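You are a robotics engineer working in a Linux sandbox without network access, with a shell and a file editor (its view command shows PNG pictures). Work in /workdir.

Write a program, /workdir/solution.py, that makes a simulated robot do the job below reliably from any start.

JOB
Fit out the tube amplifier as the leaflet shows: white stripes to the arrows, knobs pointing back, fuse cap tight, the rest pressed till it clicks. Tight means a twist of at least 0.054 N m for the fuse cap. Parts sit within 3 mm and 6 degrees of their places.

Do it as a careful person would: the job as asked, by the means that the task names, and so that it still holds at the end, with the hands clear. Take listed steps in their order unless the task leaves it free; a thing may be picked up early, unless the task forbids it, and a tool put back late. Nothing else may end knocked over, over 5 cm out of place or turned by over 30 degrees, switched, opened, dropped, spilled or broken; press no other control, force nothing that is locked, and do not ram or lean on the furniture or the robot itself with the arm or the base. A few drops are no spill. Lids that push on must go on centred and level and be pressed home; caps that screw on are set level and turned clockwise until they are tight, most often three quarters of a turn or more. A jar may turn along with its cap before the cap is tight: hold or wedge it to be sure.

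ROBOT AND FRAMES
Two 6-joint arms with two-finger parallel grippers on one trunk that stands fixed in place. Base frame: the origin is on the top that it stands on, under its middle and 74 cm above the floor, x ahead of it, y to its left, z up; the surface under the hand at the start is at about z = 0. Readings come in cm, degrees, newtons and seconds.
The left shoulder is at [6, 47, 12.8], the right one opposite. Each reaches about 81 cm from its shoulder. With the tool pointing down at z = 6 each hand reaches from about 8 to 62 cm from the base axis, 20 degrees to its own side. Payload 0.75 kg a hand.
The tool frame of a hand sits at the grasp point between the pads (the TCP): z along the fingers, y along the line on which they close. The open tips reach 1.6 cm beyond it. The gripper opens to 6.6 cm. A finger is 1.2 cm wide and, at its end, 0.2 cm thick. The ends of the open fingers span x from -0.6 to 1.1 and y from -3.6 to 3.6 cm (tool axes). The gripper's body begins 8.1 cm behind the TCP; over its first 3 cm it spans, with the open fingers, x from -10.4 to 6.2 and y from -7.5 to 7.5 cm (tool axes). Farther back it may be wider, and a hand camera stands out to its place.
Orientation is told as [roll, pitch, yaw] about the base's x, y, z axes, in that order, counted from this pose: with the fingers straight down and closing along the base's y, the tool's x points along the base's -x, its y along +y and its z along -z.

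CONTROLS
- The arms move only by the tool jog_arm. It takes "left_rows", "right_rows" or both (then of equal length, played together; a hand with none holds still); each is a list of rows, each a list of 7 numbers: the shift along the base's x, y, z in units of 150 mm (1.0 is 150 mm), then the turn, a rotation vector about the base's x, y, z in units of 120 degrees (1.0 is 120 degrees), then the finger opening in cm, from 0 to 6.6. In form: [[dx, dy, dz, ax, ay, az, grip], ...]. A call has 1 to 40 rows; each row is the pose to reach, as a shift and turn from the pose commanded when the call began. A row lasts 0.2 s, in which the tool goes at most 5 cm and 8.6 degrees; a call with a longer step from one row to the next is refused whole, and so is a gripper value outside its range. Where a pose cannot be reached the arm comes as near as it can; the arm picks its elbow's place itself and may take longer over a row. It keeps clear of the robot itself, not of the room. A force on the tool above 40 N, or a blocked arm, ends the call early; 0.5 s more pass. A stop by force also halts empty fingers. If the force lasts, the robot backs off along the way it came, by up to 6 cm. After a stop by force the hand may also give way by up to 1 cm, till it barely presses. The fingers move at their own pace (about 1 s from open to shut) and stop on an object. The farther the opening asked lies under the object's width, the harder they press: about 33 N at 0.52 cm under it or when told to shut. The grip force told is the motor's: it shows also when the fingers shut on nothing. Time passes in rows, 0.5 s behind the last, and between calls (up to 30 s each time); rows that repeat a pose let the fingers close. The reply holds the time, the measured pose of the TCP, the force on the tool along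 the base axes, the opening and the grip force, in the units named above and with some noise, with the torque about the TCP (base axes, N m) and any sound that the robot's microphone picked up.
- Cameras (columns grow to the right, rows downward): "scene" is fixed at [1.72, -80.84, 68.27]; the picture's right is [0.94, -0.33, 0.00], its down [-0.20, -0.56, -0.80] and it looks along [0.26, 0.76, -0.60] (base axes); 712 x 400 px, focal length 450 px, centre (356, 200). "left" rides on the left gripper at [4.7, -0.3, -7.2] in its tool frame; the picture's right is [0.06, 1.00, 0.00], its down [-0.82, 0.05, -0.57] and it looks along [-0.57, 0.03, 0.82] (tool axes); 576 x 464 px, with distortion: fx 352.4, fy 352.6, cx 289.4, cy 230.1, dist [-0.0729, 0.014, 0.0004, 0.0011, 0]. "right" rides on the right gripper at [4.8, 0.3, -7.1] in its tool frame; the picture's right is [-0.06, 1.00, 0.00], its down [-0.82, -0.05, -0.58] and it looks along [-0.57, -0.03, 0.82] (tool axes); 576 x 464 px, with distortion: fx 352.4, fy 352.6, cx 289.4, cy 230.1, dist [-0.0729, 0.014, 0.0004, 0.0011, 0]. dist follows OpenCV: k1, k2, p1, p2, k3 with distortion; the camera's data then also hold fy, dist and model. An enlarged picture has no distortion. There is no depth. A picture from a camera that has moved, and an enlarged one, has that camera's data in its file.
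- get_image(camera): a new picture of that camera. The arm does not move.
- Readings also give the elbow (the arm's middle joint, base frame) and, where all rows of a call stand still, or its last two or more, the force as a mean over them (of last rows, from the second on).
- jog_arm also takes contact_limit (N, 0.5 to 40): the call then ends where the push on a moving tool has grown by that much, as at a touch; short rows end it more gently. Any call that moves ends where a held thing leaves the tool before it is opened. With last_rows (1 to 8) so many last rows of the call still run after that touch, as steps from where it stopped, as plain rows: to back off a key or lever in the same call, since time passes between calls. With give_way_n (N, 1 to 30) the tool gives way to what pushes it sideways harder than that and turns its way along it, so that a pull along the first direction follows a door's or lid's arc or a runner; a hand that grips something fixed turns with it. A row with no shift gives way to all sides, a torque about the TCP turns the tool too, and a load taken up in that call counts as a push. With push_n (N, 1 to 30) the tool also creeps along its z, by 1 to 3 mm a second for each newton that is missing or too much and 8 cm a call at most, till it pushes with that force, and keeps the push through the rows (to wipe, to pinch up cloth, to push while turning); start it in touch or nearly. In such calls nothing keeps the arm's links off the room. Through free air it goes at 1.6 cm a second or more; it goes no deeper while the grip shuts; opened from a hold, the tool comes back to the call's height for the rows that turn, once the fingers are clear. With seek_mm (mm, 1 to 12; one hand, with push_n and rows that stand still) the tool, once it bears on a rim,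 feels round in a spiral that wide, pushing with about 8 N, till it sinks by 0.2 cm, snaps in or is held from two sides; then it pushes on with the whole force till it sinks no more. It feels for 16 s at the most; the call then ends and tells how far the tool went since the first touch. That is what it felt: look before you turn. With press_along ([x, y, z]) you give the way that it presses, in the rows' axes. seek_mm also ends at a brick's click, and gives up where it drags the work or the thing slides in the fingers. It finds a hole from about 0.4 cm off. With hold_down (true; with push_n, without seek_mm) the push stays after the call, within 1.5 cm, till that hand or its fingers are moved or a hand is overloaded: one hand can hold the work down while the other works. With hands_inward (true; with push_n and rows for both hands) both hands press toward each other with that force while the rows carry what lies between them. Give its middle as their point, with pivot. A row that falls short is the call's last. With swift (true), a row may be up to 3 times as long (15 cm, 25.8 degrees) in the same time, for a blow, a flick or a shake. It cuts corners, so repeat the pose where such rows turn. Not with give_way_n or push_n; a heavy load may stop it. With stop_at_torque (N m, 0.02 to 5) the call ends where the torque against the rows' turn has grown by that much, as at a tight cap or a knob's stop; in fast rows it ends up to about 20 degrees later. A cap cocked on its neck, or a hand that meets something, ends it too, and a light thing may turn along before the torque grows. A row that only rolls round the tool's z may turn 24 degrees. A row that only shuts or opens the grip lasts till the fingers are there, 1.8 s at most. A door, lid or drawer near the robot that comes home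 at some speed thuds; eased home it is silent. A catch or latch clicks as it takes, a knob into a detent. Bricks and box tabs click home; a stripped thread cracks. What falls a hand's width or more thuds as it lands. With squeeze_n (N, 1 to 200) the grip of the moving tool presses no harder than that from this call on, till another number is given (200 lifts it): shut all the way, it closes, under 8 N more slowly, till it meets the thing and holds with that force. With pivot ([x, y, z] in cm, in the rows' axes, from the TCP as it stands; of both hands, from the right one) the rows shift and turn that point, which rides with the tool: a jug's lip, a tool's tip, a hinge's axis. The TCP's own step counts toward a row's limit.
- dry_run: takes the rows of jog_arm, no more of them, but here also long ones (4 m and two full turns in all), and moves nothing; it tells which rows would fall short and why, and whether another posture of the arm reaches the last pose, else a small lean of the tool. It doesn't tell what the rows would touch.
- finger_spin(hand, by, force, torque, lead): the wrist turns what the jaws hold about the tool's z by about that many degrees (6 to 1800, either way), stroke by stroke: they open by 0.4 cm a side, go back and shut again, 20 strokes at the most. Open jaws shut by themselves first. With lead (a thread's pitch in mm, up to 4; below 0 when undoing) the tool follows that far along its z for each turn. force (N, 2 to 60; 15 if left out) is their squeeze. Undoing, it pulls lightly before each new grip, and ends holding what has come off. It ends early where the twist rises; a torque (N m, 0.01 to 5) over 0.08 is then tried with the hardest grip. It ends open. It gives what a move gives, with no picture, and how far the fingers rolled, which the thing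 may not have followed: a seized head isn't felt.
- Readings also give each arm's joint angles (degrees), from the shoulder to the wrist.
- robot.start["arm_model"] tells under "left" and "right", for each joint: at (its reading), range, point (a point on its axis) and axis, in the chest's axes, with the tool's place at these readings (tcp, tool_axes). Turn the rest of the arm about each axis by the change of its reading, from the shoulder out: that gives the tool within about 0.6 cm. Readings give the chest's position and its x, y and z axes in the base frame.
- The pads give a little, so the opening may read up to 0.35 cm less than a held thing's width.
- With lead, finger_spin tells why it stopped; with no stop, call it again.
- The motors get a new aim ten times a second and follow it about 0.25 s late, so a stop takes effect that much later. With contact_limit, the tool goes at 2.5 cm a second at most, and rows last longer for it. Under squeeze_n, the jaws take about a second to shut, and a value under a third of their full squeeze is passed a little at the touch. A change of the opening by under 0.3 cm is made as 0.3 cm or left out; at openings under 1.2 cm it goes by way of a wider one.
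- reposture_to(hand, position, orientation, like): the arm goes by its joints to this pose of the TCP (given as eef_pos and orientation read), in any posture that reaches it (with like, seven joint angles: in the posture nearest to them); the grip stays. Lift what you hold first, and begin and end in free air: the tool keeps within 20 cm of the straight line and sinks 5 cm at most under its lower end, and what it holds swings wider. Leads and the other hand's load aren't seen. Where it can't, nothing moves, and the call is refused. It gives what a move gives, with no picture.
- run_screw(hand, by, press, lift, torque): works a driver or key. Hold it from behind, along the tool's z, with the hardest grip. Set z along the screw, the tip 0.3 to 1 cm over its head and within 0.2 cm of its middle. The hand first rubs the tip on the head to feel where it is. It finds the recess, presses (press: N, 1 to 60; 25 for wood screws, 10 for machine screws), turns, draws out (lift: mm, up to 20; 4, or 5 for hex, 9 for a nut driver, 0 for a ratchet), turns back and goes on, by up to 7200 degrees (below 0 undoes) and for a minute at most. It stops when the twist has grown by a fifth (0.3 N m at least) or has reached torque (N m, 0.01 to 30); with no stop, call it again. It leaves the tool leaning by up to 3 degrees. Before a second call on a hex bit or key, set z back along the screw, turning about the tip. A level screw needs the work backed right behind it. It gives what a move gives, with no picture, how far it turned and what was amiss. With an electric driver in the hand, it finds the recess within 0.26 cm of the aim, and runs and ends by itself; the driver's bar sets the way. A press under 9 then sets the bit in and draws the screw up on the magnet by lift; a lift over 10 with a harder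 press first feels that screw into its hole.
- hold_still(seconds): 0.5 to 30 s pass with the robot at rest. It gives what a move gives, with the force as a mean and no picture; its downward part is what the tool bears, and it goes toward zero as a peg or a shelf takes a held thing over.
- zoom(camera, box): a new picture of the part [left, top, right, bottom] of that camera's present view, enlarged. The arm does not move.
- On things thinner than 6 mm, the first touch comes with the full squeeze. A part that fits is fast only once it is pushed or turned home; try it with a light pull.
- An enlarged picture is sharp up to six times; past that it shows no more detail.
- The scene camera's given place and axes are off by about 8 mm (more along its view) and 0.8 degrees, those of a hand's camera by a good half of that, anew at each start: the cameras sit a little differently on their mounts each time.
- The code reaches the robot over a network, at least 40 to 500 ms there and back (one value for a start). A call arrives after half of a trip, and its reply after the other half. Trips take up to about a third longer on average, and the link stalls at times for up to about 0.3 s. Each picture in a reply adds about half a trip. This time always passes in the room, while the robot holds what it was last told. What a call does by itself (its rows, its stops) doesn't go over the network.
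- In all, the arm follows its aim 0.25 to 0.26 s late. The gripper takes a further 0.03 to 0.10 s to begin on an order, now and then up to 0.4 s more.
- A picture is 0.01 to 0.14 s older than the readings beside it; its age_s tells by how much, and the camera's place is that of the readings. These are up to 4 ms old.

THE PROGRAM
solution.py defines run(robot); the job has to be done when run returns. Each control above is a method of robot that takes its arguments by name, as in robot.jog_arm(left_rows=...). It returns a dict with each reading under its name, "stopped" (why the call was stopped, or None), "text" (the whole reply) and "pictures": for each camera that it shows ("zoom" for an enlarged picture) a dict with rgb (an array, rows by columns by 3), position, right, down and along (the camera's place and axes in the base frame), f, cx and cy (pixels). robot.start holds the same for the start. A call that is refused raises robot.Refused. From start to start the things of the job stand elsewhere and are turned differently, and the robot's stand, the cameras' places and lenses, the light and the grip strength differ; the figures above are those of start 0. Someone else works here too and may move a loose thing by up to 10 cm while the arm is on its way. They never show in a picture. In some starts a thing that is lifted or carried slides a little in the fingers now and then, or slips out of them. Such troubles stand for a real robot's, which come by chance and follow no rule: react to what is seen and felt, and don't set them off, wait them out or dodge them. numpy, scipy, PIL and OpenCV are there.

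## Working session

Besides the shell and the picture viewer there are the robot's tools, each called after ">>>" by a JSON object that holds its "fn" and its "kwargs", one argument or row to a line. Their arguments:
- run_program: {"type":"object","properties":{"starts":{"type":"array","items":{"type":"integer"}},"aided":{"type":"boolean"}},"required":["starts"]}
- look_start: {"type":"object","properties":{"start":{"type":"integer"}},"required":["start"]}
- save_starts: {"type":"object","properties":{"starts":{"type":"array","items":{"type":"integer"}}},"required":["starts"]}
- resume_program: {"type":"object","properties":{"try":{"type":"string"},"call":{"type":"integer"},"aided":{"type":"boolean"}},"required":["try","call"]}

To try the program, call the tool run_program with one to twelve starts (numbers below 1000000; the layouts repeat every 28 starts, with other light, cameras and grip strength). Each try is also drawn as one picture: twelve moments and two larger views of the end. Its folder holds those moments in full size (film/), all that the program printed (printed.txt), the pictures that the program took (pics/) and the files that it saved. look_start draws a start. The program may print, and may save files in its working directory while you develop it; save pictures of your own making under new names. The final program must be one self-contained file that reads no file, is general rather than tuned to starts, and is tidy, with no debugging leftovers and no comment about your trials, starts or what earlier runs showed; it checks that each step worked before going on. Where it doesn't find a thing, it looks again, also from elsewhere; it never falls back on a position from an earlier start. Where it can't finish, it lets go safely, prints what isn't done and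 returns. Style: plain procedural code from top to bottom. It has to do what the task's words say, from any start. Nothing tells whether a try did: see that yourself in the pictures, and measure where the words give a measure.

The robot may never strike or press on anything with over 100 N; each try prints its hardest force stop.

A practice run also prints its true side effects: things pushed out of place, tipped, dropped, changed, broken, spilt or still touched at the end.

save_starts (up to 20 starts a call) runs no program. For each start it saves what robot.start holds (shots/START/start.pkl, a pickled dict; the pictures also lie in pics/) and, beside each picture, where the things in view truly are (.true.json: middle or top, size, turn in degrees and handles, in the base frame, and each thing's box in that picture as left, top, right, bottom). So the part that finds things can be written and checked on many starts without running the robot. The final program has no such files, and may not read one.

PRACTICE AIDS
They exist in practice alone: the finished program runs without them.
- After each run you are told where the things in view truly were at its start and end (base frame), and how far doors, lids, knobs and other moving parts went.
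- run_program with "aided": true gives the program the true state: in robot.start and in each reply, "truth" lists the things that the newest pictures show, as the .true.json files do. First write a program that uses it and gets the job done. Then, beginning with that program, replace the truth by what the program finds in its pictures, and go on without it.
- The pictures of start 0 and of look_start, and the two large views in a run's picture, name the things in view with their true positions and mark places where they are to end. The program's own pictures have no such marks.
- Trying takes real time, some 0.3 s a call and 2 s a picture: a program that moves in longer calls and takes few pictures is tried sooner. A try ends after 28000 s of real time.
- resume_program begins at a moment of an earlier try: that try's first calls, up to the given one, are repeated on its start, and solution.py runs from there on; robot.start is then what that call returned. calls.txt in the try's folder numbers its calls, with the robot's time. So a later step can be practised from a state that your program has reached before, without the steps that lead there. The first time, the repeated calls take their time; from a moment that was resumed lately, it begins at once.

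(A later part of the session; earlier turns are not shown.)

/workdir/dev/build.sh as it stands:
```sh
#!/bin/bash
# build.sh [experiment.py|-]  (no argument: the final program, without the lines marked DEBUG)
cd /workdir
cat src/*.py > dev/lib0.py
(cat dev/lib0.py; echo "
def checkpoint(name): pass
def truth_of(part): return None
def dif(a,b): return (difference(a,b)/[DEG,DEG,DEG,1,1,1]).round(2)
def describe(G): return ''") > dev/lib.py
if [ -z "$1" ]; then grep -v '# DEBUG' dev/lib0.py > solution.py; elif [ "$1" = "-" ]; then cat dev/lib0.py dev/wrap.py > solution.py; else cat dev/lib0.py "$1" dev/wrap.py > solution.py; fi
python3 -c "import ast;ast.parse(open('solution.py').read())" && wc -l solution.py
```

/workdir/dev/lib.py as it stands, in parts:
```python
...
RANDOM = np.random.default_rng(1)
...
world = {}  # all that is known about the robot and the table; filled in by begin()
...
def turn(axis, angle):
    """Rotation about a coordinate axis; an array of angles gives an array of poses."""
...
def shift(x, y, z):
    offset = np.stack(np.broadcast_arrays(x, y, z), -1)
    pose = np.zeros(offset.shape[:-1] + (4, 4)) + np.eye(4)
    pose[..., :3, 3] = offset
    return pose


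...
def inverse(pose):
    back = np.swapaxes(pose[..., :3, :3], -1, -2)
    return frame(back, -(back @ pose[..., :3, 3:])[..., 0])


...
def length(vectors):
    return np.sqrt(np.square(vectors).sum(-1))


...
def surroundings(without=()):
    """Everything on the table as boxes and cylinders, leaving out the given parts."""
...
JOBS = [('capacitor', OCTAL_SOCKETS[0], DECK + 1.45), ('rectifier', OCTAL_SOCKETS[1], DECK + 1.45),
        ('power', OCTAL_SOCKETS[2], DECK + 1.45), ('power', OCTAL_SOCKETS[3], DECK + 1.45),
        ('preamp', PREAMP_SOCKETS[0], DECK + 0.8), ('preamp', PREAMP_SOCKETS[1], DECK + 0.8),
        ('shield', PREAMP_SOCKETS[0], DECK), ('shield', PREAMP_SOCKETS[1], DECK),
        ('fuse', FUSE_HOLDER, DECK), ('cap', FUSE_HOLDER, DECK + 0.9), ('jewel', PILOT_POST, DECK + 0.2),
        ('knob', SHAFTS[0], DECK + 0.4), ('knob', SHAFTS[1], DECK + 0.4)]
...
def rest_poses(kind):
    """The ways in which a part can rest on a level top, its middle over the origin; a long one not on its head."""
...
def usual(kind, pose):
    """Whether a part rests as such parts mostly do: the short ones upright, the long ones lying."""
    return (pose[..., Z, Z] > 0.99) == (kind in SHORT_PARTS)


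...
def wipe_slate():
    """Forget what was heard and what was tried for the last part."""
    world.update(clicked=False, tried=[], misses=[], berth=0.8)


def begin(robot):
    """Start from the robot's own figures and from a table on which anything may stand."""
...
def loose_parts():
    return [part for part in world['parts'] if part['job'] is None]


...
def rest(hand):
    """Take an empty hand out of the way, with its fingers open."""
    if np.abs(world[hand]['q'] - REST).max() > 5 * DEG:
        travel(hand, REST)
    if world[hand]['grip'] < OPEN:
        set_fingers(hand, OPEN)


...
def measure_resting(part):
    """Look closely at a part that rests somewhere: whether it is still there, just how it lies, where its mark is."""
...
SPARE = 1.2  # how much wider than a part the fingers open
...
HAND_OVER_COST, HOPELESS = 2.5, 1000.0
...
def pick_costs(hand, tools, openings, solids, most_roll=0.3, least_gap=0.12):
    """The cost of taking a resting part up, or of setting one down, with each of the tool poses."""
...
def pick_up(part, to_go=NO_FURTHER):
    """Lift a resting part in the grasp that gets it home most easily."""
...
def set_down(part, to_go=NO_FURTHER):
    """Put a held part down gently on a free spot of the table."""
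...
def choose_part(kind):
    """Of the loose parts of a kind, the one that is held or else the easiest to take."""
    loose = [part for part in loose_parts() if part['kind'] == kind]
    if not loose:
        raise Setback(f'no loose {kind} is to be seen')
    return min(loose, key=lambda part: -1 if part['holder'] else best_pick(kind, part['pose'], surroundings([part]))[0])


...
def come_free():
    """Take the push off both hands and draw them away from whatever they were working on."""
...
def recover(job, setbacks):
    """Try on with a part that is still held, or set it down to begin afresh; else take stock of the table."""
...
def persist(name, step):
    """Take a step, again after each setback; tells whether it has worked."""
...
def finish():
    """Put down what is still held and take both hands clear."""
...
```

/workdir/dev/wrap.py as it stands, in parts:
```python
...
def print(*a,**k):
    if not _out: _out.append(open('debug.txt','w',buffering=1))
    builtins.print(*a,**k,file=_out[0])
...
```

>>> {"fn": "run_program", "kwargs": {
  "starts": [313,318],
  "aided": true
}}

```text
start 313: the program ran to its end; ended at 2926 s after 1240 calls; force stops 0; side effects: none; picture: runs/064_start313/film.png
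truly, at the start (base frame, cm): amplifier chassis middle [27.5, -8.0, 5.9], turned -90.0 degrees; filter capacitor middle [13.5, 12.8, 1.8], turned 69.0 degrees; brown-based rectifier tube middle [43.4, 12.2, 2.1], turned -38.0 degrees; black-based power tube middle [42.6, -2.1, 1.6], turned -125.0 degrees; black-based power tube middle [44.6, 6.2, 1.6], turned 84.0 degrees; small preamp tube middle [15.4, 29.0, 1.0], turned -74.0 degrees; small preamp tube middle [25.0, 33.1, 1.0], turned -78.0 degrees; tube shield middle [24.6, -50.9, 1.4], turned 174.0 degrees; tube shield middle [45.5, -36.5, 1.4], turned -128.0 degrees; fuse cap middle [13.4, -32.7, 1.4], turned 161.0 degrees; pilot lamp jewel middle [10.8, -14.8, 0.9], turned -94.0 degrees; pointer knob middle [38.5, -31.7, 1.0], turned -27.0 degrees; pointer knob middle [21.1, -28.0, 1.0], turned 29.0 degrees; drilled tube block middle [30.0, 19.1, 1.0], turned -83.0 degrees; amplifier leaflet middle [59.9, -2.8, 13.3], turned -92.0 degrees
truly, at the end (base frame, cm): amplifier chassis middle [27.5, -8.0, 5.9], turned -90.0 degrees; filter capacitor middle [34.3, -18.0, 9.5], turned -90.0 degrees; brown-based rectifier tube middle [27.3, -20.8, 11.3], turned -90.0 degrees; black-based power tube middle [27.3, -14.0, 10.1], turned -90.0 degrees; black-based power tube middle [27.3, -7.6, 10.1], turned -89.0 degrees; small preamp tube middle [27.3, -1.2, 8.1], turned 159.0 degrees; tube shield middle [27.3, -1.2, 8.2], turned 150.0 degrees; tube shield middle [27.3, 4.8, 8.2], turned -165.0 degrees; fuse cap middle [20.7, -19.2, 7.4], turned 6.0 degrees; pilot lamp jewel middle [20.7, -12.0, 6.3], turned 86.0 degrees; pointer knob middle [20.9, 3.5, 6.6], turned -90.0 degrees; pointer knob middle [20.9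, -4.0, 6.6], turned -90.0 degrees; drilled tube block middle [30.0, 19.1, 1.0], turned -83.0 degrees
All parts are fitted. | calls 1241 cpu 245 rss 324

start 318: the program ran to its end; ended at 3167 s after 1349 calls; force stops 0; side effects: none; picture: runs/064_start318/film.png
truly, at the start (base frame, cm): amplifier chassis middle [32.5, -8.0, 5.9], turned -90.0 degrees; glass fuse middle [26.5, 19.5, 2.0], turned -90.0 degrees; filter capacitor middle [16.9, 35.3, 1.8], turned 95.0 degrees; brown-based rectifier tube middle [44.2, 34.6, 2.1], turned 42.0 degrees; black-based power tube middle [14.4, 16.6, 1.6], turned -176.0 degrees; black-based power tube middle [56.6, 18.0, 1.6], turned -46.0 degrees; small preamp tube middle [45.2, 10.0, 1.0], turned -142.0 degrees; small preamp tube middle [49.6, 6.5, 1.0], turned -4.0 degrees; tube shield middle [46.9, -27.7, 1.4], turned -105.0 degrees; tube shield middle [30.3, -34.6, 1.4], turned 77.0 degrees; fuse cap middle [17.9, -39.8, 1.4], turned 141.0 degrees; pilot lamp jewel middle [37.8, -31.4, 0.9], turned -108.0 degrees; pointer knob middle [49.5, -15.7, 1.0], turned -141.0 degrees; pointer knob middle [17.8, -29.9, 1.0], turned -143.0 degrees; drilled tube block middle [34.0, 19.5, 1.0], turned -90.0 degrees; amplifier leaflet middle [66.3, -11.3, 13.3], turned -90.0 degrees
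truly, at the end (base frame, cm): amplifier chassis middle [32.5, -8.0, 5.9], turned -90.0 degrees; filter capacitor middle [39.3, -18.0, 9.5], turned -90.0 degrees; brown-based rectifier tube middle [32.3, -20.8, 11.3], turned -90.0 degrees; black-based power tube middle [32.3, -7.6, 10.1], turned -91.0 degrees; black-based power tube middle [32.3, -14.0, 10.1], turned -90.0 degrees; small preamp tube middle [32.3, -1.2, 8.1], turned -150.0 degrees; tube shield middle [32.3, -1.2, 8.2], turned 179.0 degrees; tube shield middle [32.3, 4.8, 8.2], turned 88.0 degrees; fuse cap middle [25.7, -19.2, 7.4], turned -94.0 degrees; pointer knob middle [25.9, -4.0, 6.6], turned -90.0 degrees; pointer knob middle [25.9, 3.5, 6.6], turned -90.0 degrees; drilled tube block middle [33.9, 19.5, 1.0], turned -90.0 degrees
shield: the shield stops 0.5 cm from its seat | All parts are fitted. | calls 1350 cpu 234 rss 320
```

```bash
cd /workdir; grep -n -B14 -A12 "stops 0.5" runs/064_start318/debug.txt | cut -c1-200; cat > dev/e29.py <<'E'


def experiment(robot):
    begin(robot); persist('getting ready', get_ready)
    for kind,(x,y),(dx,dy) in (('shield',(24,-58),(0.5,7)),('knob',(36,-58.5),(-3,8)),('cap',(-5.5,-20),(8,-2))):
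        try:
            part=choose_part(kind); measure_resting(part); pick_up(part); hand=part['holder']
            rests=rest_poses(kind); rests=rests[usual(kind,rests)]
            a,b=turn(Z,RANDOM.uniform(0,2*np.pi,(2,3000))); poses=shift(x,y,0)@a@RANDOM.choice(rests,3000)@b
            costs=pick_costs(hand,poses@inverse(part['in_tool']),np.full(3000,part['width']+SPARE),surroundings(),.55)
            if costs.min()>=HOPELESS: print('Cannot place',kind); set_down(part); continue
            real=free_spot; globals()['free_spot']=lambda *a:(poses[costs.argmin()],0)
            try: set_down(part)
            finally: globals()['free_spot']=real
            rest(hand); world['tried']=[]
            part.update(pose=shift(dx,dy,0)@part['pose'],in_tool=None)
            job=[j for j in JOBS if j[0]==kind][0]
            def step(setbacks):
                if setbacks: recover(job,setbacks)
                p=min((p for p in loose_parts() if p['kind']==kind),key=lambda p:length(p['pose'][:2,3]-(x,y)))
                print(f'Going for {kind}',p['pose'][:2,3].round(1))
                measure_resting(p); pick_up(p); set_down(p)
            print('Result',kind,persist(kind,step)); wipe_slate()
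        except Setback as e: print('Setup failed',kind,e); come_free()
    persist('letting go',lambda _:finish())
E
dev/build.sh dev/e29.py
```

```text
110-  pass left h4.8/t0/a270 3.2 [24. -9. 17.]
111-  relook 0.79 [-0.    0.1  -0.07]
112-  hover left 0.4
113-  held None [ 0.94 -1.48  0.11  0.18  0.13 -0.07] [0.09 0.02 0.03] t2 y90
114-checkpoint hover6 call 634
115-   7.07:-0(0.20) 
116-   6.00:-1(0.13) 5.70:1 5.43:1(0.14) 5.09:1 
117-     dab [-0. -0.] [0.07 0.03 5.09]
118-   5.09:1 4.66:0(0.13) 4.06:2 3.73:1 3.30:0(0.11) 2.88:0 2.37:1 
119-   1.12:-1(0.10) 0.87:0(0.13) 0.64:0(0.16) 0.22:0 
120-     dab [-0. -0.] [-0.05  0.04  0.22]
121-   0.22:0 0.13:3 0.13:6 0.12:4 0.10:7 0.09:14 0.04:17 0.02:23 0.01:22 -0.11:24 -0.46:24 -0.53:24 -0.80:23 -1.35:24(0.20) 
122-  held None [-1.67 -1.75 -0.42  0.14 -0.12 -0.02] [ 0.12 -0.    0.08] t2 y90
123-  no click at [0.15 0.01 0.53]
124:shield: the shield stops 0.5 cm from its seat
125-== shield 1
126-  chassis [14, 15] [ 0.    0.    0.   -0.01 -0.01  0.  ]
127-  hover left 0.4
128-  held None [0.02 0.43 0.06 0.03 0.01 0.02] [ 0.07 -0.02  0.06] t1 y91
129-checkpoint hover6 call 696
130-   6.84:-0 
131-   5.96:0(0.10) 5.83:0 5.34:0 4.91:1 
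132-     dab [-0. -0.] [-0.09 -0.01  4.91]
133-   4.91:1 4.33:1(0.13) 3.75:1 3.29:0(0.14) 2.67:0(0.16) 2.44:1 
134-   1.07:-0 0.79:5(0.13) 0.78:4 0.76:6 0.76:8 
135-     dab [-0. -0.] [-0.03 -0.13  0.76]
136-   1.07:-0 0.62:-0 0.32:1 
2733 solution.py
```

>>> {"fn": "run_program", "kwargs": {
  "starts": [313,289],
  "aided": true
}}

```text
start 313: the program ran to its end; ended at 293 s after 112 calls; force stops 0; side effects: none; picture: runs/065_start313/film.png
truly, at the start (base frame, cm): amplifier chassis middle [27.5, -8.0, 5.9], turned -90.0 degrees; filter capacitor middle [13.5, 12.8, 1.8], turned 69.0 degrees; brown-based rectifier tube middle [43.4, 12.2, 2.1], turned -38.0 degrees; black-based power tube middle [42.6, -2.1, 1.6], turned -125.0 degrees; black-based power tube middle [44.6, 6.2, 1.6], turned 84.0 degrees; small preamp tube middle [15.4, 29.0, 1.0], turned -74.0 degrees; small preamp tube middle [25.0, 33.1, 1.0], turned -78.0 degrees; tube shield middle [24.6, -50.9, 1.4], turned 174.0 degrees; tube shield middle [45.5, -36.5, 1.4], turned -128.0 degrees; fuse cap middle [13.4, -32.7, 1.4], turned 161.0 degrees; pilot lamp jewel middle [10.8, -14.8, 0.9], turned -94.0 degrees; pointer knob middle [38.5, -31.7, 1.0], turned -27.0 degrees; pointer knob middle [21.1, -28.0, 1.0], turned 29.0 degrees; drilled tube block middle [30.0, 19.1, 1.0], turned -83.0 degrees; amplifier leaflet middle [59.9, -2.8, 13.3], turned -92.0 degrees
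truly, at the end (base frame, cm): amplifier chassis middle [27.5, -8.0, 5.9], turned -90.0 degrees; filter capacitor middle [13.5, 12.8, 1.8], turned 69.0 degrees; brown-based rectifier tube middle [43.4, 12.2, 2.1], turned -38.0 degrees; black-based power tube middle [42.6, -2.1, 1.6], turned -125.0 degrees; black-based power tube middle [44.6, 6.2, 1.6], turned 84.0 degrees; small preamp tube middle [15.4, 29.0, 1.0], turned -74.0 degrees; small preamp tube middle [25.0, 33.1, 1.0], turned -78.0 degrees; tube shield middle [24.6, -50.9, 1.4], turned 174.0 degrees; fuse cap middle [13.4, -32.7, 1.4], turned 161.0 degrees; pilot lamp jewel middle [10.8, -14.8, 0.9], turned -94.0 degrees; pointer knob middle [34.5, -54.3, 1.0], turned -123.0 degrees; pointer knob middle [21.1, -28.0, 1.0], turned 29.0 degrees; drilled tube block middle [30.0, 19.1, 1.0], turned -83.0 degrees
Setup failed shield the shield is no longer where it was seen | Setup failed knob the left camera cannot get a view of the knob | Setup failed cap the knob slipped out of the fingers | calls 113 cpu 70 rss 293

start 289: the program ran to its end; ended at 851 s after 298 calls; force stops 0; side effects: none; picture: runs/065_start289/film.png
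truly, at the start (base frame, cm): amplifier chassis middle [17.5, 2.0, 5.9], turned -90.0 degrees; filter capacitor middle [1.6, 22.4, 1.8], turned 115.0 degrees; brown-based rectifier tube middle [34.6, -0.3, 2.1], turned 18.0 degrees; black-based power tube middle [35.0, 19.2, 1.6], turned -15.0 degrees; black-based power tube middle [33.8, 10.1, 1.6], turned 103.0 degrees; small preamp tube middle [32.1, 39.3, 1.0], turned -129.0 degrees; small preamp tube middle [3.7, 11.6, 1.0], turned -21.0 degrees; tube shield middle [37.4, -33.1, 1.4], turned 97.0 degrees; tube shield middle [15.0, -24.5, 1.4], turned -64.0 degrees; fuse cap middle [3.0, -28.7, 1.4], turned -12.0 degrees; pilot lamp jewel middle [4.3, -13.6, 0.9], turned 105.0 degrees; pointer knob middle [28.4, -18.7, 1.0], turned -136.0 degrees; pointer knob middle [22.5, -21.6, 1.0], turned 150.0 degrees; amplifier leaflet middle [50.8, -3.1, 13.3], turned -94.0 degrees; drilled tube block middle [21.9, 27.0, 1.0], turned -89.0 degrees
truly, at the end (base frame, cm): 
ble argument is empty | Result cap False | letting go: there is no place to set the shield down | letting go: there is no place to set the shield down | letting go: there is no place to set the shield down | letting go: there is no place to set the shield down | letting go: there is no place to set the shield down | letting go: there is no place to set the shield down | letting go: there is no place to set the shield down | letting go: there is no place to set the shield down | calls 299 cpu 140 rss 288
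```

```bash
cd /workdir && ls backup | tail -8 && cat dev/build.sh && dev/build.sh && python3 dev/lint.py; wc -l solution.py; grep -c DEBUG solution.py; diff <(cat backup/src_16/*.py) <(cat src/*.py) | head -200
```

```text
src_2
src_3
src_4
src_5
src_6
src_7
src_8
src_9
#!/bin/bash
# build.sh [experiment.py|-]  (no argument: the final program, without the lines marked DEBUG)
cd /workdir
cat src/*.py > dev/lib0.py
(cat dev/lib0.py; echo "
def checkpoint(name): pass
def truth_of(part): return None
def dif(a,b): return (difference(a,b)/[DEG,DEG,DEG,1,1,1]).round(2)
def describe(G): return ''") > dev/lib.py
if [ -z "$1" ]; then grep -v '# DEBUG' dev/lib0.py > solution.py; elif [ "$1" = "-" ]; then cat dev/lib0.py dev/wrap.py > solution.py; else cat dev/lib0.py "$1" dev/wrap.py > solution.py; fi
python3 -c "import ast;ast.parse(open('solution.py').read())" && wc -l solution.py
2586 solution.py
unused top {'run'}
{'calibrated', 'marks', 'berth', 'fixtures', 'lost', 'in_vain', 'clicked', 'passes', 'misses', 'chassis', 'block', 'back', 'leaflet', 'grasps', 'parts', 'tried', 'robot'}
long lines >130: 0 >120: 28 max 124 prints ["print(f'{name}: {setback}')", "print('Not done: ' + ', '.join(kind for kind, _, _ in left_t"]
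no docstring 35 of 213
2586 solution.py
0
1196,1198c1196
< BORES = {  # three radii, the first two astride the bore's rim, and the end that shows it
<     'shield': ((0.35, 0.75, 1.1), 1), 'cap': ((0.92, 0.5, 0.1), -1),
< }
---
> BORES = {'shield': (0.58, 3.2, 1), 'cap': (0.71, 1.9, -1)}  # radius, least sharpness of the rim, the end that shows it
1352a1351,1360
> def rim_sharpness(picture, face, radius):
>     """How many times stronger an edge runs round the middle of an end face at a radius than at other radii."""
>     middles = shift(*grid(*[np.linspace(-0.12, 0.12, 7)] * 2, [0]))
>     ring, side, angle = grid(radius + np.array([0, -0.3, -0.2, 0.2, 0.3]), (-0.05, 0.05), np.arange(0, 360, 10) * DEG)
>     points = apply(face @ middles, (ring + side)[:, None] * np.c_[np.cos(angle), np.sin(angle), 0 * angle])
>     light = sample(colours(picture)[..., 2], project(picture, points)).reshape(len(middles), 5, 2, -1)
>     steps = np.percentile(np.abs(light[:, :, 1] - light[:, :, 0]), 35, axis=-1) + 0.001
>     return steps[:, 0].max() / (np.median(steps[:, 1:]) + 0.004)
> 
> 
1355,1362c1363,1368
<     (radii, bored_end), angles, vote = BORES[kind], np.arange(0, 360, 15) * DEG, 0
<     for picture, (height, way) in itertools.product(pictures, ((0, -1), (outline(kind)[0][-2], 1))):
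<         facing = way * pose[:3, Z] @ unit(picture['pose'][:3, 3] - apply(pose, (0, 0, height)))
<         rings = apply(pose, [[(r * np.cos(a), r * np.sin(a), height) for a in angles] for r in radii])
<         if facing > 0.3 and in_sight(picture, rings[1], standing_solids()).mean() > 0.8:
<             shades = sample(colours(picture) / COLOUR_SCALE, project(picture, rings))
<             at_rim, beyond = length(np.median(np.diff(shades, axis=0), 1))
<             vote += way * bored_end * np.clip(at_rim - beyond - 0.12, -0.12, 0.12)
---
>     (radius, least, bored_end), vote = BORES[kind], 0
>     for picture, (height, way) in itertools.product(pictures, ((0, -1), (outline(kind)[0][-1], 1))):
>         face = pose @ shift(0, 0, height)
>         facing = way * face[:3, Z] @ unit(picture['pose'][:3, 3] - face[:3, 3])
>         if facing > 0.3 and in_sight(picture, apply(face @ turn(Z, TURNS), (radius, 0, 0)), standing_solids()).mean() > 0.8:
>             vote += way * bored_end * np.clip(0.2 * np.log(rim_sharpness(picture, face, radius) / least), -0.12, 0.12)
1540c1546
< TABLE_SPOTS = np.c_[(*grid(np.arange(-4, 66, 0.7), np.arange(-55, 55, 0.7), [0]),)]
---
> TABLE_SPOTS = np.c_[(*grid(np.arange(-18, 66, 0.7), np.arange(-76, TABLE_LEFT, 0.7), [0]),)]
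1568c1574
<     """Which of the table's spots lie past its right or its front edge, where whole rows of them show no wood."""
---
>     """Which spots lie past the table's edges: going out from its middle, it ends at the first row that shows no wood."""
1570,1574c1576,1580
<     edges = []
<     for axis, rows in ((X, wood.mean(1)), (Y, wood.mean(0))):
<         places = np.unique(TABLE_SPOTS[:, axis])
<         edges.append(places[np.argmax(rows > -0.1)] + 2 * (rows[0] <= -0.1))
<     return (TABLE_SPOTS[:, :2] < edges).any(1)
---
>     beyond = np.zeros(len(TABLE_SPOTS), bool)
>     for places, rows in ((TABLE_SPOTS[:, X], wood.mean(1)), (TABLE_SPOTS[:, Y], wood.mean(0))):
>         for edge in np.unique(places)[rows < -0.1]:
>             beyond |= places < edge + 2 if edge < 20 else places > edge - 2
>     return beyond
1584a1591,1595
> def away_from(spots, places):
>     """How far each spot is from the nearest of the places, as seen from above."""
>     return length(spots[..., None, :2] - np.reshape(places, (-1, 3))[:, :2]).min(-1, initial=np.inf)
> 
> 
1586,1590c1597,1608
<     """Poses of a part over the spots and how likely: less where it was sought in vain or far from where it got away."""
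<     doubts, least = np.zeros(len(spots)) + sum(length((spots - place)[:, :2]) < 3 for place in world['in_vain'][kind]), 0.3
<     if kind in world['lost']:
<         away = np.min([length((spots - place)[:, :2]) for place in [world['lost'][kind], *last_places]], 0)
<         doubts, least = doubts + np.digitize(away, (10, 22)), 0.12
---
>     """Poses of a part over the spots and how likely they are.
> 
>     They are less so where it was sought in vain, on the table's outskirts unless it was last seen
>     near by, and far from where it got away.
>     """
>     in_vain, lost = world['in_vain'][kind], [world['lost'][kind]] if kind in world['lost'] else []
>     outskirts = (np.abs(spots[:, Y]) > 55) | (spots[:, X] < -4)
>     doubts = sum(away_from(spots, place) < 3 for place in in_vain)
>     doubts += 2 * (outskirts & (away_from(spots, last_places + lost) > 13))
>     if lost:
>         unrefuted = [place for place in last_places if away_from(place, in_vain) > 5]
>         doubts += np.digitize(away_from(spots, unrefuted + lost), (10, 22))
1592c1610
<             for pose, fit in find_resting(kind, views, spots[doubts == count]) if fit > least]
---
>             for pose, fit in find_resting(kind, views, spots[doubts == count]) if fit > (0.12 if lost else 0.3)]
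1599c1617
<     return pose, all(length(place[:2] - pose[:2, 3]) > 1 for place in world['in_vain']['fuse'][-1:])
---
>     return pose, away_from(pose[:3, 3], world['in_vain']['fuse'][-1:]) > 1
1620,1621c1638
<         places = [pose[:3, 3] for pose in last
<                   if all(length((pose[:3, 3] - place)[:2]) > 5 for place in world['in_vain'][kind])]
---
>         places = [pose[:3, 3] for pose in last]
```

```bash
cd /workdir && cat dev/e29.py; echo ------; tail -60 runs/065_start289/debug.txt | cut -c1-220
```

```text
def experiment(robot):
    begin(robot); persist('getting ready', get_ready)
    for kind,(x,y),(dx,dy) in (('shield',(24,-58),(0.5,7)),('knob',(36,-58.5),(-3,8)),('cap',(-5.5,-20),(8,-2))):
        try:
            part=choose_part(kind); measure_resting(part); pick_up(part); hand=part['holder']
            rests=rest_poses(kind); rests=rests[usual(kind,rests)]
            a,b=turn(Z,RANDOM.uniform(0,2*np.pi,(2,3000))); poses=shift(x,y,0)@a@RANDOM.choice(rests,3000)@b
            costs=pick_costs(hand,poses@inverse(part['in_tool']),np.full(3000,part['width']+SPARE),surroundings(),.55)
            if costs.min()>=HOPELESS: print('Cannot place',kind); set_down(part); continue
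            real=free_spot; globals()['free_spot']=lambda *a:(poses[costs.argmin()],0)
            try: set_down(part)
            finally: globals()['free_spot']=real
            rest(hand); world['tried']=[]
            part.update(pose=shift(dx,dy,0)@part['pose'],in_tool=None)
            job=[j for j in JOBS if j[0]==kind][0]
            def step(setbacks):
                if setbacks: recover(job,setbacks)
                p=min((p for p in loose_parts() if p['kind']==kind),key=lambda p:length(p['pose'][:2,3]-(x,y)))
                print(f'Going for {kind}',p['pose'][:2,3].round(1))
                measure_resting(p); pick_up(p); set_down(p)
            print('Result',kind,persist(kind,step)); wipe_slate()
        except Setback as e: print('Setup failed',kind,e); come_free()
    persist('letting go',lambda _:finish())
------
  rest fit 0.74 [ 0.15 -0.02  0.02] t0 y-12
  pick right h2.0/t0/a135 1.2 0.3
  relook 0.8 [ 0.03 -0.   -0.02]
  set down [ -5.5 -20.    0. ] 1.0 0
  held None [ 0.74 -0.36  0.18  0.05 -0.04 -0.03] [ 8.15 -8.93 -4.03] t0 y-12
   0.76:-2 0.42:2 -0.03:1 -0.03:15 
== cap 0
Going for cap [  2.5 -22. ]
cap: the cap is no longer where it was seen
== cap 1
  chassis [13, 14] [ 0.    0.    0.04  0.   -0.02  0.  ]
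Going for cap [  2.5 -22. ]
cap: the cap is no longer where it was seen
== cap 2
  chassis [13, 13] [0.   0.   0.04 0.   0.03 0.  ]
  set down [ 11.17 -17.66   1.4 ] 0.0 0
  wide 0.26 0.26 [ 1.2  -2.09  0.69 -0.34 -0.44 -0.01]
cap: the shield is not to be made out in the fingers
== cap 3
  chassis [13, 13] [ 0.    0.   -0.05  0.01  0.    0.  ]
cap: min() iterable argument is empty
== cap 4
  chassis [12, 13] [ 0.    0.   -0.09 -0.02 -0.01  0.  ]
  set down [ 30.11 -11.15   1.4 ] 0.0 0
  wide 0.29 0.36 [16.53 11.1   0.95  1.   -1.4   1.74]
cap: the shield is not to be made out in the fingers
== cap 5
  chassis [13, 13] [0.   0.   0.1  0.02 0.01 0.  ]
cap: min() iterable argument is empty
== cap 6
  chassis [13, 13] [ 0.    0.    0.04 -0.    0.    0.  ]
  set down [ 35.39 -16.01   1.4 ] 0.0 0
  wide 0.27 0.42 [-79.97   8.91 159.41   2.91  -0.24   3.03]
  held None [ -3.11 -51.73  -0.2   -3.08   0.14   2.89] [  6.5  -17.56  -4.52] t90 y97
  wide 0.41 0.48 [ 0.01 -9.87  0.34  0.22 -0.22  3.44]
  held None [ -0.53 -10.87   0.58   0.05  -0.09   3.64] [  6.05 -17.44  -7.77] t90 y97
  wide 0.43 0.44 [-1.18 -2.7   0.85 -0.97  0.25 -0.99]
  held None [ 0.02  3.38 -0.22  0.17 -0.02  0.05] [  6.05 -17.46  -7.87] t90 y97
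cap: the shield has shifted in the fingers
== cap 7
  chassis [13, 13] [ 0.    0.   -0.02 -0.01 -0.    0.  ]
cap: min() iterable argument is empty
Result cap False
== letting go 0
letting go: there is no place to set the shield down
== letting go 1
letting go: there is no place to set the shield down
== letting go 2
letting go: there is no place to set the shield down
== letting go 3
letting go: there is no place to set the shield down
== letting go 4
letting go: there is no place to set the shield down
== letting go 5
letting go: there is no place to set the shield down
== letting go 6
letting go: there is no place to set the shield down
== letting go 7
letting go: there is no place to set the shield down
calls 299 cpu 140
```

```bash
cd /workdir && head -70 runs/065_start289/debug.txt | cut -c1-200; echo; cat src/14_job.py
```

```text
== getting ready 0
left [ 4.75 -0.29 -7.16] [-0.06  0.01 -0.05] [ 0.15 -0.03  0.  ]
right [ 4.76  0.28 -7.16] [ 0.12  0.04 -0.04] [0.08 0.01 0.  ]
calibrated on 21 pictures to 0.20 px
  rest fit 0.68 [ 0.06 -0.   -0.03] t90 y-64
  pick right h5.0/t90/a180 1.2 0.6
  relook 0.72 [-0.13 -0.04  0.03]
  set down [ 21.09 -58.75   1.4 ] 0.0 0
Setup failed shield the left camera cannot get a view of the shield
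  [104 jog_arm] None heard: thud, thud
  rest fit 0.83 [ 0.09  0.05 -0.06] t0 y-136
  pick right h1.4/t0/a240 1.2 0.5
  relook 0.81 [-0.1  -0.06  0.01]
  set down [ 36.  -58.5   0. ] 1.0 0
Setup failed knob the left camera cannot get a view of the knob
  [123 jog_arm] None heard: thud
  rest fit 0.74 [ 0.15 -0.02  0.02] t0 y-12
  pick right h2.0/t0/a135 1.2 0.3
  relook 0.8 [ 0.03 -0.   -0.02]
  set down [ -5.5 -20.    0. ] 1.0 0
  held None [ 0.74 -0.36  0.18  0.05 -0.04 -0.03] [ 8.15 -8.93 -4.03] t0 y-12
   0.76:-2 0.42:2 -0.03:1 -0.03:15 
== cap 0
Going for cap [  2.5 -22. ]
cap: the cap is no longer where it was seen
== cap 1
  chassis [13, 14] [ 0.    0.    0.04  0.   -0.02  0.  ]
Going for cap [  2.5 -22. ]
cap: the cap is no longer where it was seen
== cap 2
  chassis [13, 13] [0.   0.   0.04 0.   0.03 0.  ]
  set down [ 11.17 -17.66   1.4 ] 0.0 0
  wide 0.26 0.26 [ 1.2  -2.09  0.69 -0.34 -0.44 -0.01]
cap: the shield is not to be made out in the fingers
== cap 3
  chassis [13, 13] [ 0.    0.   -0.05  0.01  0.    0.  ]
cap: min() iterable argument is empty
== cap 4
  chassis [12, 13] [ 0.    0.   -0.09 -0.02 -0.01  0.  ]
  set down [ 30.11 -11.15   1.4 ] 0.0 0
  wide 0.29 0.36 [16.53 11.1   0.95  1.   -1.4   1.74]
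cap: the shield is not to be made out in the fingers
== cap 5
  chassis [13, 13] [0.   0.   0.1  0.02 0.01 0.  ]
cap: min() iterable argument is empty
== cap 6
  chassis [13, 13] [ 0.    0.    0.04 -0.    0.    0.  ]
  set down [ 35.39 -16.01   1.4 ] 0.0 0
  wide 0.27 0.42 [-79.97   8.91 159.41   2.91  -0.24   3.03]
  held None [ -3.11 -51.73  -0.2   -3.08   0.14   2.89] [  6.5  -17.56  -4.52] t90 y97
  wide 0.41 0.48 [ 0.01 -9.87  0.34  0.22 -0.22  3.44]
  held None [ -0.53 -10.87   0.58   0.05  -0.09   3.64] [  6.05 -17.44  -7.77] t90 y97
  wide 0.43 0.44 [-1.18 -2.7   0.85 -0.97  0.25 -0.99]
  held None [ 0.02  3.38 -0.22  0.17 -0.02  0.05] [  6.05 -17.46  -7.87] t90 y97
cap: the shield has shifted in the fingers
== cap 7
  chassis [13, 13] [ 0.    0.   -0.02 -0.01 -0.    0.  ]
cap: min() iterable argument is empty
Result cap False
== letting go 0
letting go: there is no place to set the shield down
== letting go 1
letting go: there is no place to set the shield down
== letting go 2
letting go: there is no place to set the shield down
== letting go 3
letting go: there is no place to set the shield down
== letting go 4
letting go: there is no place to set the shield down
== letting go 5

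# ---------------------------------------------------------------- the job

ATTEMPTS = 8


def choose_part(kind):
    """Of the loose parts of a kind, the one that is held or else the easiest to take."""
    loose = [part for part in loose_parts() if part['kind'] == kind]
    if not loose:
        raise Setback(f'no loose {kind} is to be seen')
    return min(loose, key=lambda part: -1 if part['holder'] else best_pick(kind, part['pose'], surroundings([part]))[0])


def clear_the_way(job):
    """Move aside any loose part that could no longer be taken once the job's part stands in its seat."""
    for part in loose_parts():
        kind, solids = part['kind'], surroundings([part])
        later = solids + part_solids(job[0], seat_of(job))
        if best_pick(kind, part['pose'], later)[0] >= HOPELESS > best_pick(kind, part['pose'], solids)[0]:
            print('  clearing', kind)  # DEBUG
            measure_resting(part)
            pick_up(part)
            set_down(part)


def put_in(job):
    """Fetch a part for a job and leave it in its seat."""
    for part in held_parts():
        if part['kind'] != job[0]:
            set_down(part)
    if not held_parts():
        clear_the_way(job)
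    part = choose_part(job[0])
    seat = enter(part, job)
    (press_home if job[0] in STANDS else lower_in)(part, seat)
    hand = part['holder']
    part.update(holder=None, pose=seat if world['clicked'] or job[0] == 'fuse' else pose_of(part), job=job)
    let_go(hand, 3)
    return part


def find_in_seat(part):
    """How high over its seat a part stands; one that has not stayed there has to be looked for anew."""
    if not measure_standing(part):
        forget(part)
        raise Setback(f"the {part['kind']} is not to be seen in its seat")
    return from_seat(part, seat_of(part['job']))[Z]


def seen_turned(part):
    """Whether a look shows the mark of a seated part to point elsewhere than it should."""
    return measure_standing(part) and angle_between(part['pose'][:3, X], seat_of(part['job'])[:3, X]) > 4.5 * DEG


def make_fast(part):
    """Get a part that stands in its seat all the way home, and make sure of it."""
    kind = part['kind']
    if kind == 'cap':
        tighten(part, seat_of(part['job']))
        follow_chassis()
    if kind not in STANDS and find_in_seat(part) > 0.3:
        raise Setback(f'the {kind} stands too high')
    for _ in range(3 if kind in STANDS else 0):
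        if not world['clicked']:
            find_in_seat(part)
            press_on_top(part)
    if kind in STANDS and not world['clicked']:
        raise Setback(f'the {kind} does not click')
    part['pose'] = seat_of(part['job'])
    if kind == 'knob' and all(seen_turned(part) for _ in range(2)):
        pull_off(part)
        raise Setback('the knob does not point back')


def check_upright(part, setbacks):
    """Make sure that the later work has not brushed a plugged-in part askew."""
    if setbacks:
        come_free()
    if measure_standing(part) and part['pose'][Z, Z] < np.cos(3.5 * DEG):
        world['clicked'] = True
        straighten(part, seat_of(part['job']))
        make_fast(part)
        raise Setback('it stood askew')


def do_job(job):
    """Put a part in, unless one already stands in the job's seat, and make it fast."""
    make_fast(next((part for part in world['parts'] if part['job'] == job), None) or put_in(job))


def come_free():
    """Take the push off both hands and draw them away from whatever they were working on."""
    for hand in HANDS:
        ease_off(hand)
        holding = load_of(hand) is not None
        if not holding and world[hand]['grip'] == 0:
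            set_fingers(hand, world[hand]['width'] + SPARE, squeeze_n=200)
        moves = shift(0, 0, [7, 4, 2]) @ tool_pose(hand) if holding else tool_pose(hand) @ shift(0, 0, [-4, -2])
        q, ok = joints_for(hand, moves)
        gaps = clearance(hand, np.vstack([world[hand]['q'], q]), surroundings(), load=load_of(hand))
        if gaps[0] < 1.5 and (ok & (gaps[1:] > gaps[0])).any():
            glide(hand, moves[np.argmax(np.where(ok, gaps[1:], -9))], stride=0.8)


def recover(job, setbacks):
    """Try on with a part that is still held, or set it down to begin afresh; else take stock of the table."""
    come_free()
    pictures = follow_chassis()
    if held_parts():
        if setbacks % 2 == 0:
            set_down(held_parts()[0])
    elif all(part['job'] != job for part in world['parts']):
        survey(pictures + photograph_table(scatter=6))


def get_ready(setbacks):
    """Calibrate the arms and find all things."""
    if setbacks:
        come_free()
    overview = photograph_table(scatter=6 if setbacks else 0)
    if not world['calibrated']:
        calibrate_on_chassis(overview)
    survey(overview)


def persist(name, step):
    """Take a step, again after each setback; tells whether it has worked."""
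    for setbacks in range(ATTEMPTS):
        print('==', name, setbacks)  # DEBUG
        try:
            step(setbacks)
            return True
        except (Setback, ValueError, world['robot'].Refused) as setback:
            print(f'{name}: {setback}')
    return False


def finish():
    """Put down what is still held and take both hands clear."""
    come_free()
    for part in held_parts():
        set_down(part)
    for hand in HANDS:
        rest(hand)


def run(robot):
    """Fit the parts in the leaflet's order, and tell what is not done."""
    begin(robot)
    left_to_do = list(JOBS)

    def next_job(setbacks):
        if setbacks:
            recover(left_to_do[0], setbacks)
        do_job(left_to_do[0])

    if persist('getting ready', get_ready):
        checkpoint('job0')  # DEBUG
        while left_to_do and persist(left_to_do[0][0], next_job):
            left_to_do.pop(0)
            wipe_slate()
            checkpoint(f'job{len(JOBS) - len(left_to_do)}')  # DEBUG
    for part in [] if left_to_do else [part for part in world['parts'] if part['kind'] in PLUGGED_PARTS]:
        if not persist(part['kind'], lambda setbacks: check_upright(part, setbacks)):
            left_to_do.append(part['job'])
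    persist('letting go', lambda _: finish())
    print('Not done: ' + ', '.join(kind for kind, _, _ in left_to_do) if left_to_do else 'All parts are fitted.')
```

```bash
cd /workdir && cat src/12_handling.py
```

```text
# ---------------------------------------------------------------- handling

PADS = np.array([0, 0, 1.0])  # where the fingers bear on a part, in the tool frame
NO_FURTHER = {'left': 0, 'right': 0}  # the costs to go where any grasp will do


def centred(in_tool):
    """A part's pose in the tool frame once the pads have squared it up between them."""
    axis, spot = in_tool[:3, Z], apply(in_tool, (0, 0, apply(inverse(in_tool), PADS)[Z]))
    if abs(axis[Y]) > 0.7:
        return in_tool
    square = nudge(np.r_[np.cross(axis, unit(axis * (1, 0, 1))), 0, 0, 0])
    return shift(spot[X], 0, spot[Z]) @ square @ shift(*-spot) @ in_tool


def reach_for(hand, pose):
    q = joints_for(hand, pose)[0]
    if joint_margin(q) < -3 * DEG:
        raise Setback(f'the {hand} arm does not reach there')
    travel(hand, q)


def ease_to(hand, goal):
    """Go a short way in a straight line and settle there; meeting anything is a setback."""
    if glide(hand, goal, stride=0.8)['stopped']:
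        raise Setback(f'the {hand} hand was stopped on its way')
    settle(hand, goal)


def close_on(hand, part, grasp, width, spare=SPARE):
    """Go up to a part, make sure of its pose with the hand's own camera, and shut the fingers on it."""
    kind, pose = part['kind'], pose_of(part)
    world['tried'].append(pose @ grasp)
    set_fingers(hand, width + SPARE)
    reach_for(hand, pose @ grasp @ shift(0, 0, -BACK_OFF))
    picture = take_picture(hand, apply(pose, middle_of(kind)), size_of(kind) + 1)
    pose = pose_of(part)
    freedom = free_on_top(0.1) if part['holder'] is None else free_in_fingers(tool_pose(part['holder']), 0.05)
    seen, fit = fit_edges(kind, pose, [picture], freedom, surroundings(without=[part]))
    print('  relook', round(fit, 2), difference(pose, seen)[3:].round(2))  # DEBUG
    if fit < 0.4:
        raise Setback(f'the {kind} is not where it was')
    try:
        if spare < SPARE:
            set_fingers(hand, width + spare)
        ease_to(hand, seen @ grasp @ shift(0, 0, -2.5))
        ease_to(hand, seen @ grasp)
        held = set_fingers(hand, 0)
        if not max(width - 0.6, width / 2) < held < width + 0.6:
            raise Setback(f'the fingers shut to {held:.1f} cm, which is not the {kind}')
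    except Setback:
        set_fingers(hand, width + spare)
        glide(hand, seen @ grasp @ shift(0, 0, -BACK_OFF))
        raise
    part.update(holder=hand, width=held, mark=min(part['mark'], KNOWN), in_tool=centred(inverse(tool_pose(hand)) @ seen))


def let_go(hand, back=BACK_OFF):
    """Open the fingers a little and draw them back along themselves."""
    set_fingers(hand, world[hand]['width'] + SPARE)
    glide(hand, tool_pose(hand) @ shift(0, 0, -back), stride=1.0)


def best_pick(kind, pose, solids, to_go=NO_FURTHER):
    """The least cost of getting a resting part home, and the hand, grasp, width and spare opening to begin with."""
    grasps, widths, misfit = grasps_of(kind)
    choices = []
    for hand in HANDS:
        onwards = np.minimum(to_go[hand], misfit + SET_DOWN_COST[kind])
        costs = pick_costs(hand, pose @ grasps, widths + SPARE, solids) + onwards
        choices.append((costs.min(), hand, grasps[costs.argmin()], widths[costs.argmin()], SPARE))
    if min(choice[0] for choice in choices) > SET_DOWN_COST[kind] + 2:
        grasps, widths = pinches_of(kind)
        for hand in HANDS:
            costs = pick_costs(hand, pose @ grasps, widths + SPARE / 2, solids, 0.55, -0.15) + SET_DOWN_COST[kind] + 2
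            choices.append((costs.min(), hand, grasps[costs.argmin()], widths[costs.argmin()], SPARE / 2))
    return min(choices, key=lambda choice: choice[0])


def pick_up(part, to_go=NO_FURTHER):
    """Lift a resting part in the grasp that gets it home most easily."""
    cost, hand, *grip = best_pick(part['kind'], part['pose'], surroundings(without=[part]), to_go)
    if cost >= HOPELESS:
        world['in_vain'][part['kind']].append(apply(part['pose'], middle_of(part['kind'])))
        raise Setback(f"there is no way to take the {part['kind']}")
    print('  pick', hand, describe(grip[0]), grip[2], cost.round(1))  # DEBUG
    rest(OTHER[hand])
    close_on(hand, part, *grip)
    glide(hand, shift(0, 0, 4) @ tool_pose(hand), stride=0.8)


def free_spot(part, to_go):
    """A pose on the table from which a held part is easy to take anew, and how high over it the hand has to stop."""
    kind, hand, solids, count = part['kind'], part['holder'], surroundings(), 4000
    spots = TABLE_SPOTS[(np.abs(TABLE_SPOTS[:, :2] - (27, 0)) < (23, 32)).all(1)]
    spots = spots[gap_at(spots + (0, 0, 1), solids) > min(size_of(kind) + 1.5, 3.9)]
    rests = rest_poses(kind)
    rests = rests[usual(kind, rests) | (kind in SHORT_PARTS)]
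    headings, spins = turn(Z, RANDOM.uniform(0, 2 * np.pi, (2, count)))
    poses = shift(*RANDOM.choice(spots, count).T) @ headings @ RANDOM.choice(rests, count) @ spins
    poses = poses[gap_to_solids(carry(poses, part_balls(kind)), solids) > 1.5]
    for short in (0, 0.5, 1.2):  # the fingers may reach lower than the part does
        tools = shift(0, 0, short) @ poses @ inverse(part['in_tool'])
        costs = pick_costs(hand, tools, np.full(len(poses), part['width'] + SPARE), solids, 0.55) + 4 * ~usual(kind, poses)
        if costs.min() < HOPELESS:
            break
    else:
        raise Setback(f'there is no place to set the {kind} down')
    out_of_reach = np.maximum(length(poses[:, :2, 3] - SHOULDER[OTHER[hand]][:2]) - 55, 0)
    solids += [solid for job in JOBS for solid in part_solids(job[0], seat_of(job))]
    some, totals = np.argsort(costs + 0.3 * out_of_reach + RANDOM.uniform(0, 1, len(poses)))[:80], []
    for i in some:
        totals.append(costs[i] + min(best_pick(kind, poses[i], solids, to_go)[0], 100))
        if len(totals) >= 16 and min(totals) < costs.min() + SET_DOWN_COST[kind]:
            break
    return poses[some[np.argmin(totals)]], short


def hover(part, pose, height, leeway=1):
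    """Hold a part over a pose and measure it there; tells whether it sits in the fingers about as was thought."""
    planned = over(part, pose, height)
    rest(OTHER[part['holder']])
    reach_for(part['holder'], planned)
    measure_held(part)
    change = difference(planned, over(part, pose, height)) / leeway
    return length(change[:3]) < 12 * DEG and length(change[3:]) < 0.8


def set_down(part, to_go=NO_FURTHER):
    """Put a held part down gently on a free spot of the table."""
    kind, hand, (pose, short) = part['kind'], part['holder'], free_spot(part, to_go)
    print('  set down', pose[:3, 3], pose[Z, Z].round(1), short)  # DEBUG
    if not hover(part, pose, short + 4, leeway=2):
        raise Setback(f'the {kind} has shifted in the fingers')
    ease_to(hand, over(part, pose, short + 0.8))
    press(hand, over(part, pose, short), apply(part['in_tool'], middle_of(kind)), 7)
    ease_off(hand)
    part.update(holder=None, pose=pose)
    let_go(hand)


def taking_costs(part, to_go):
    """The cost of getting a held part home through the other hand, for each grasp of that hand."""
    grasps, widths, _ = grasps_of(part['kind'])
    return crowding(inverse(part['in_tool']), part['width'], grasps, widths) + to_go[OTHER[part['holder']]]


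def hand_over(part, to_go):
    """Pass a held part to the other hand; tells whether there was a way to."""
    kind, giver = part['kind'], part['holder']
    taker, (grasps, widths, _) = OTHER[giver], grasps_of(kind)
    for measured in (False, True):
        costs = taking_costs(part, to_go)
        for best in np.argsort(costs)[:12]:
            place = meeting(giver, inverse(part['in_tool']), grasps[best], kind, (part['width'], widths[best]))
            if place is not None and costs[best] < HOPELESS:
                break
        else:
            return False
        rest(taker)
        reach_for(giver, place @ inverse(part['in_tool']))
        if not measured:
            measure_held(part)
    print('  pass', taker, describe(grasps[best]), costs[best].round(1), place[:3, 3].round())  # DEBUG
    close_on(taker, part, grasps[best], widths[best])
    let_go(giver, 6)
    rest(giver)
    return True


def show_mark(part):
    """Hold a part up in free air with its mark towards the other hand's camera, and measure it there."""
    kind, hand = part['kind'], part['holder']
    for azimuth, roll in zip(RANDOM.normal(0, 20 * DEG, 20), RANDOM.uniform(0, 2 * np.pi, 20)):
        viewer = cameras_looking(middle_of(kind), 20, 70 * DEG, azimuth, roll) @ inverse(world[OTHER[hand]]['mount'])
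        place = meeting(hand, inverse(part['in_tool']), viewer, kind, (part['width'], OPEN))
        if place is not None:
            reach_for(hand, place @ inverse(part['in_tool']))
            measure_held(part)
            break
    if part['mark'] == UNKNOWN:
        part['in_tool'] = part['in_tool'] @ turn(Z, 100 * DEG)
    else:
        part['mark'] = CHECKED


def grip_of(part):
    """The grasp in which a part is held and its width, each as a list of one."""
    return inverse(part['in_tool'])[None], np.array([part['width']])


def best_seat(part, job):
    """The cost of fitting a held part as it is held, and its seat, turned to suit the arm where that is free."""
    kind = part['kind']
    seats = seat_of(job) @ turn(Z, np.zeros(1) if kind in MARKS else TURNS)
    costs = fit_costs(part['holder'], kind, seats, *grip_of(part), surroundings())
    return costs.min(), seats[costs.argmin()]


def bring_over(part, job):
    """Get a part into a hand that can fit it and hold it, measured, over its seat; gives the seat."""
    kind, to_go = part['kind'], costs_to_go(part, job)
    for _ in range(8):
        if part['holder'] is None:
            measure_resting(part)
            pick_up(part, to_go)
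        cost, seat = best_seat(part, job)
        passing, setting_down = taking_costs(part, to_go).min(), SET_DOWN_COST[kind]
        if cost < min(passing, setting_down):
            print('  hover', part['holder'], cost.round(1))  # DEBUG
            as_thought = hover(part, seat, ENTRY[kind] + HOVER)
            if kind in MARKS and part['mark'] != CHECKED and covering(kind, *grip_of(part)) < 0.7:
                show_mark(part)
            elif as_thought:
                return seat
        elif passing > setting_down or not hand_over(part, to_go):
            set_down(part, to_go)
    raise Setback(f'no grasp of the {kind} that would fit it has come about')
```

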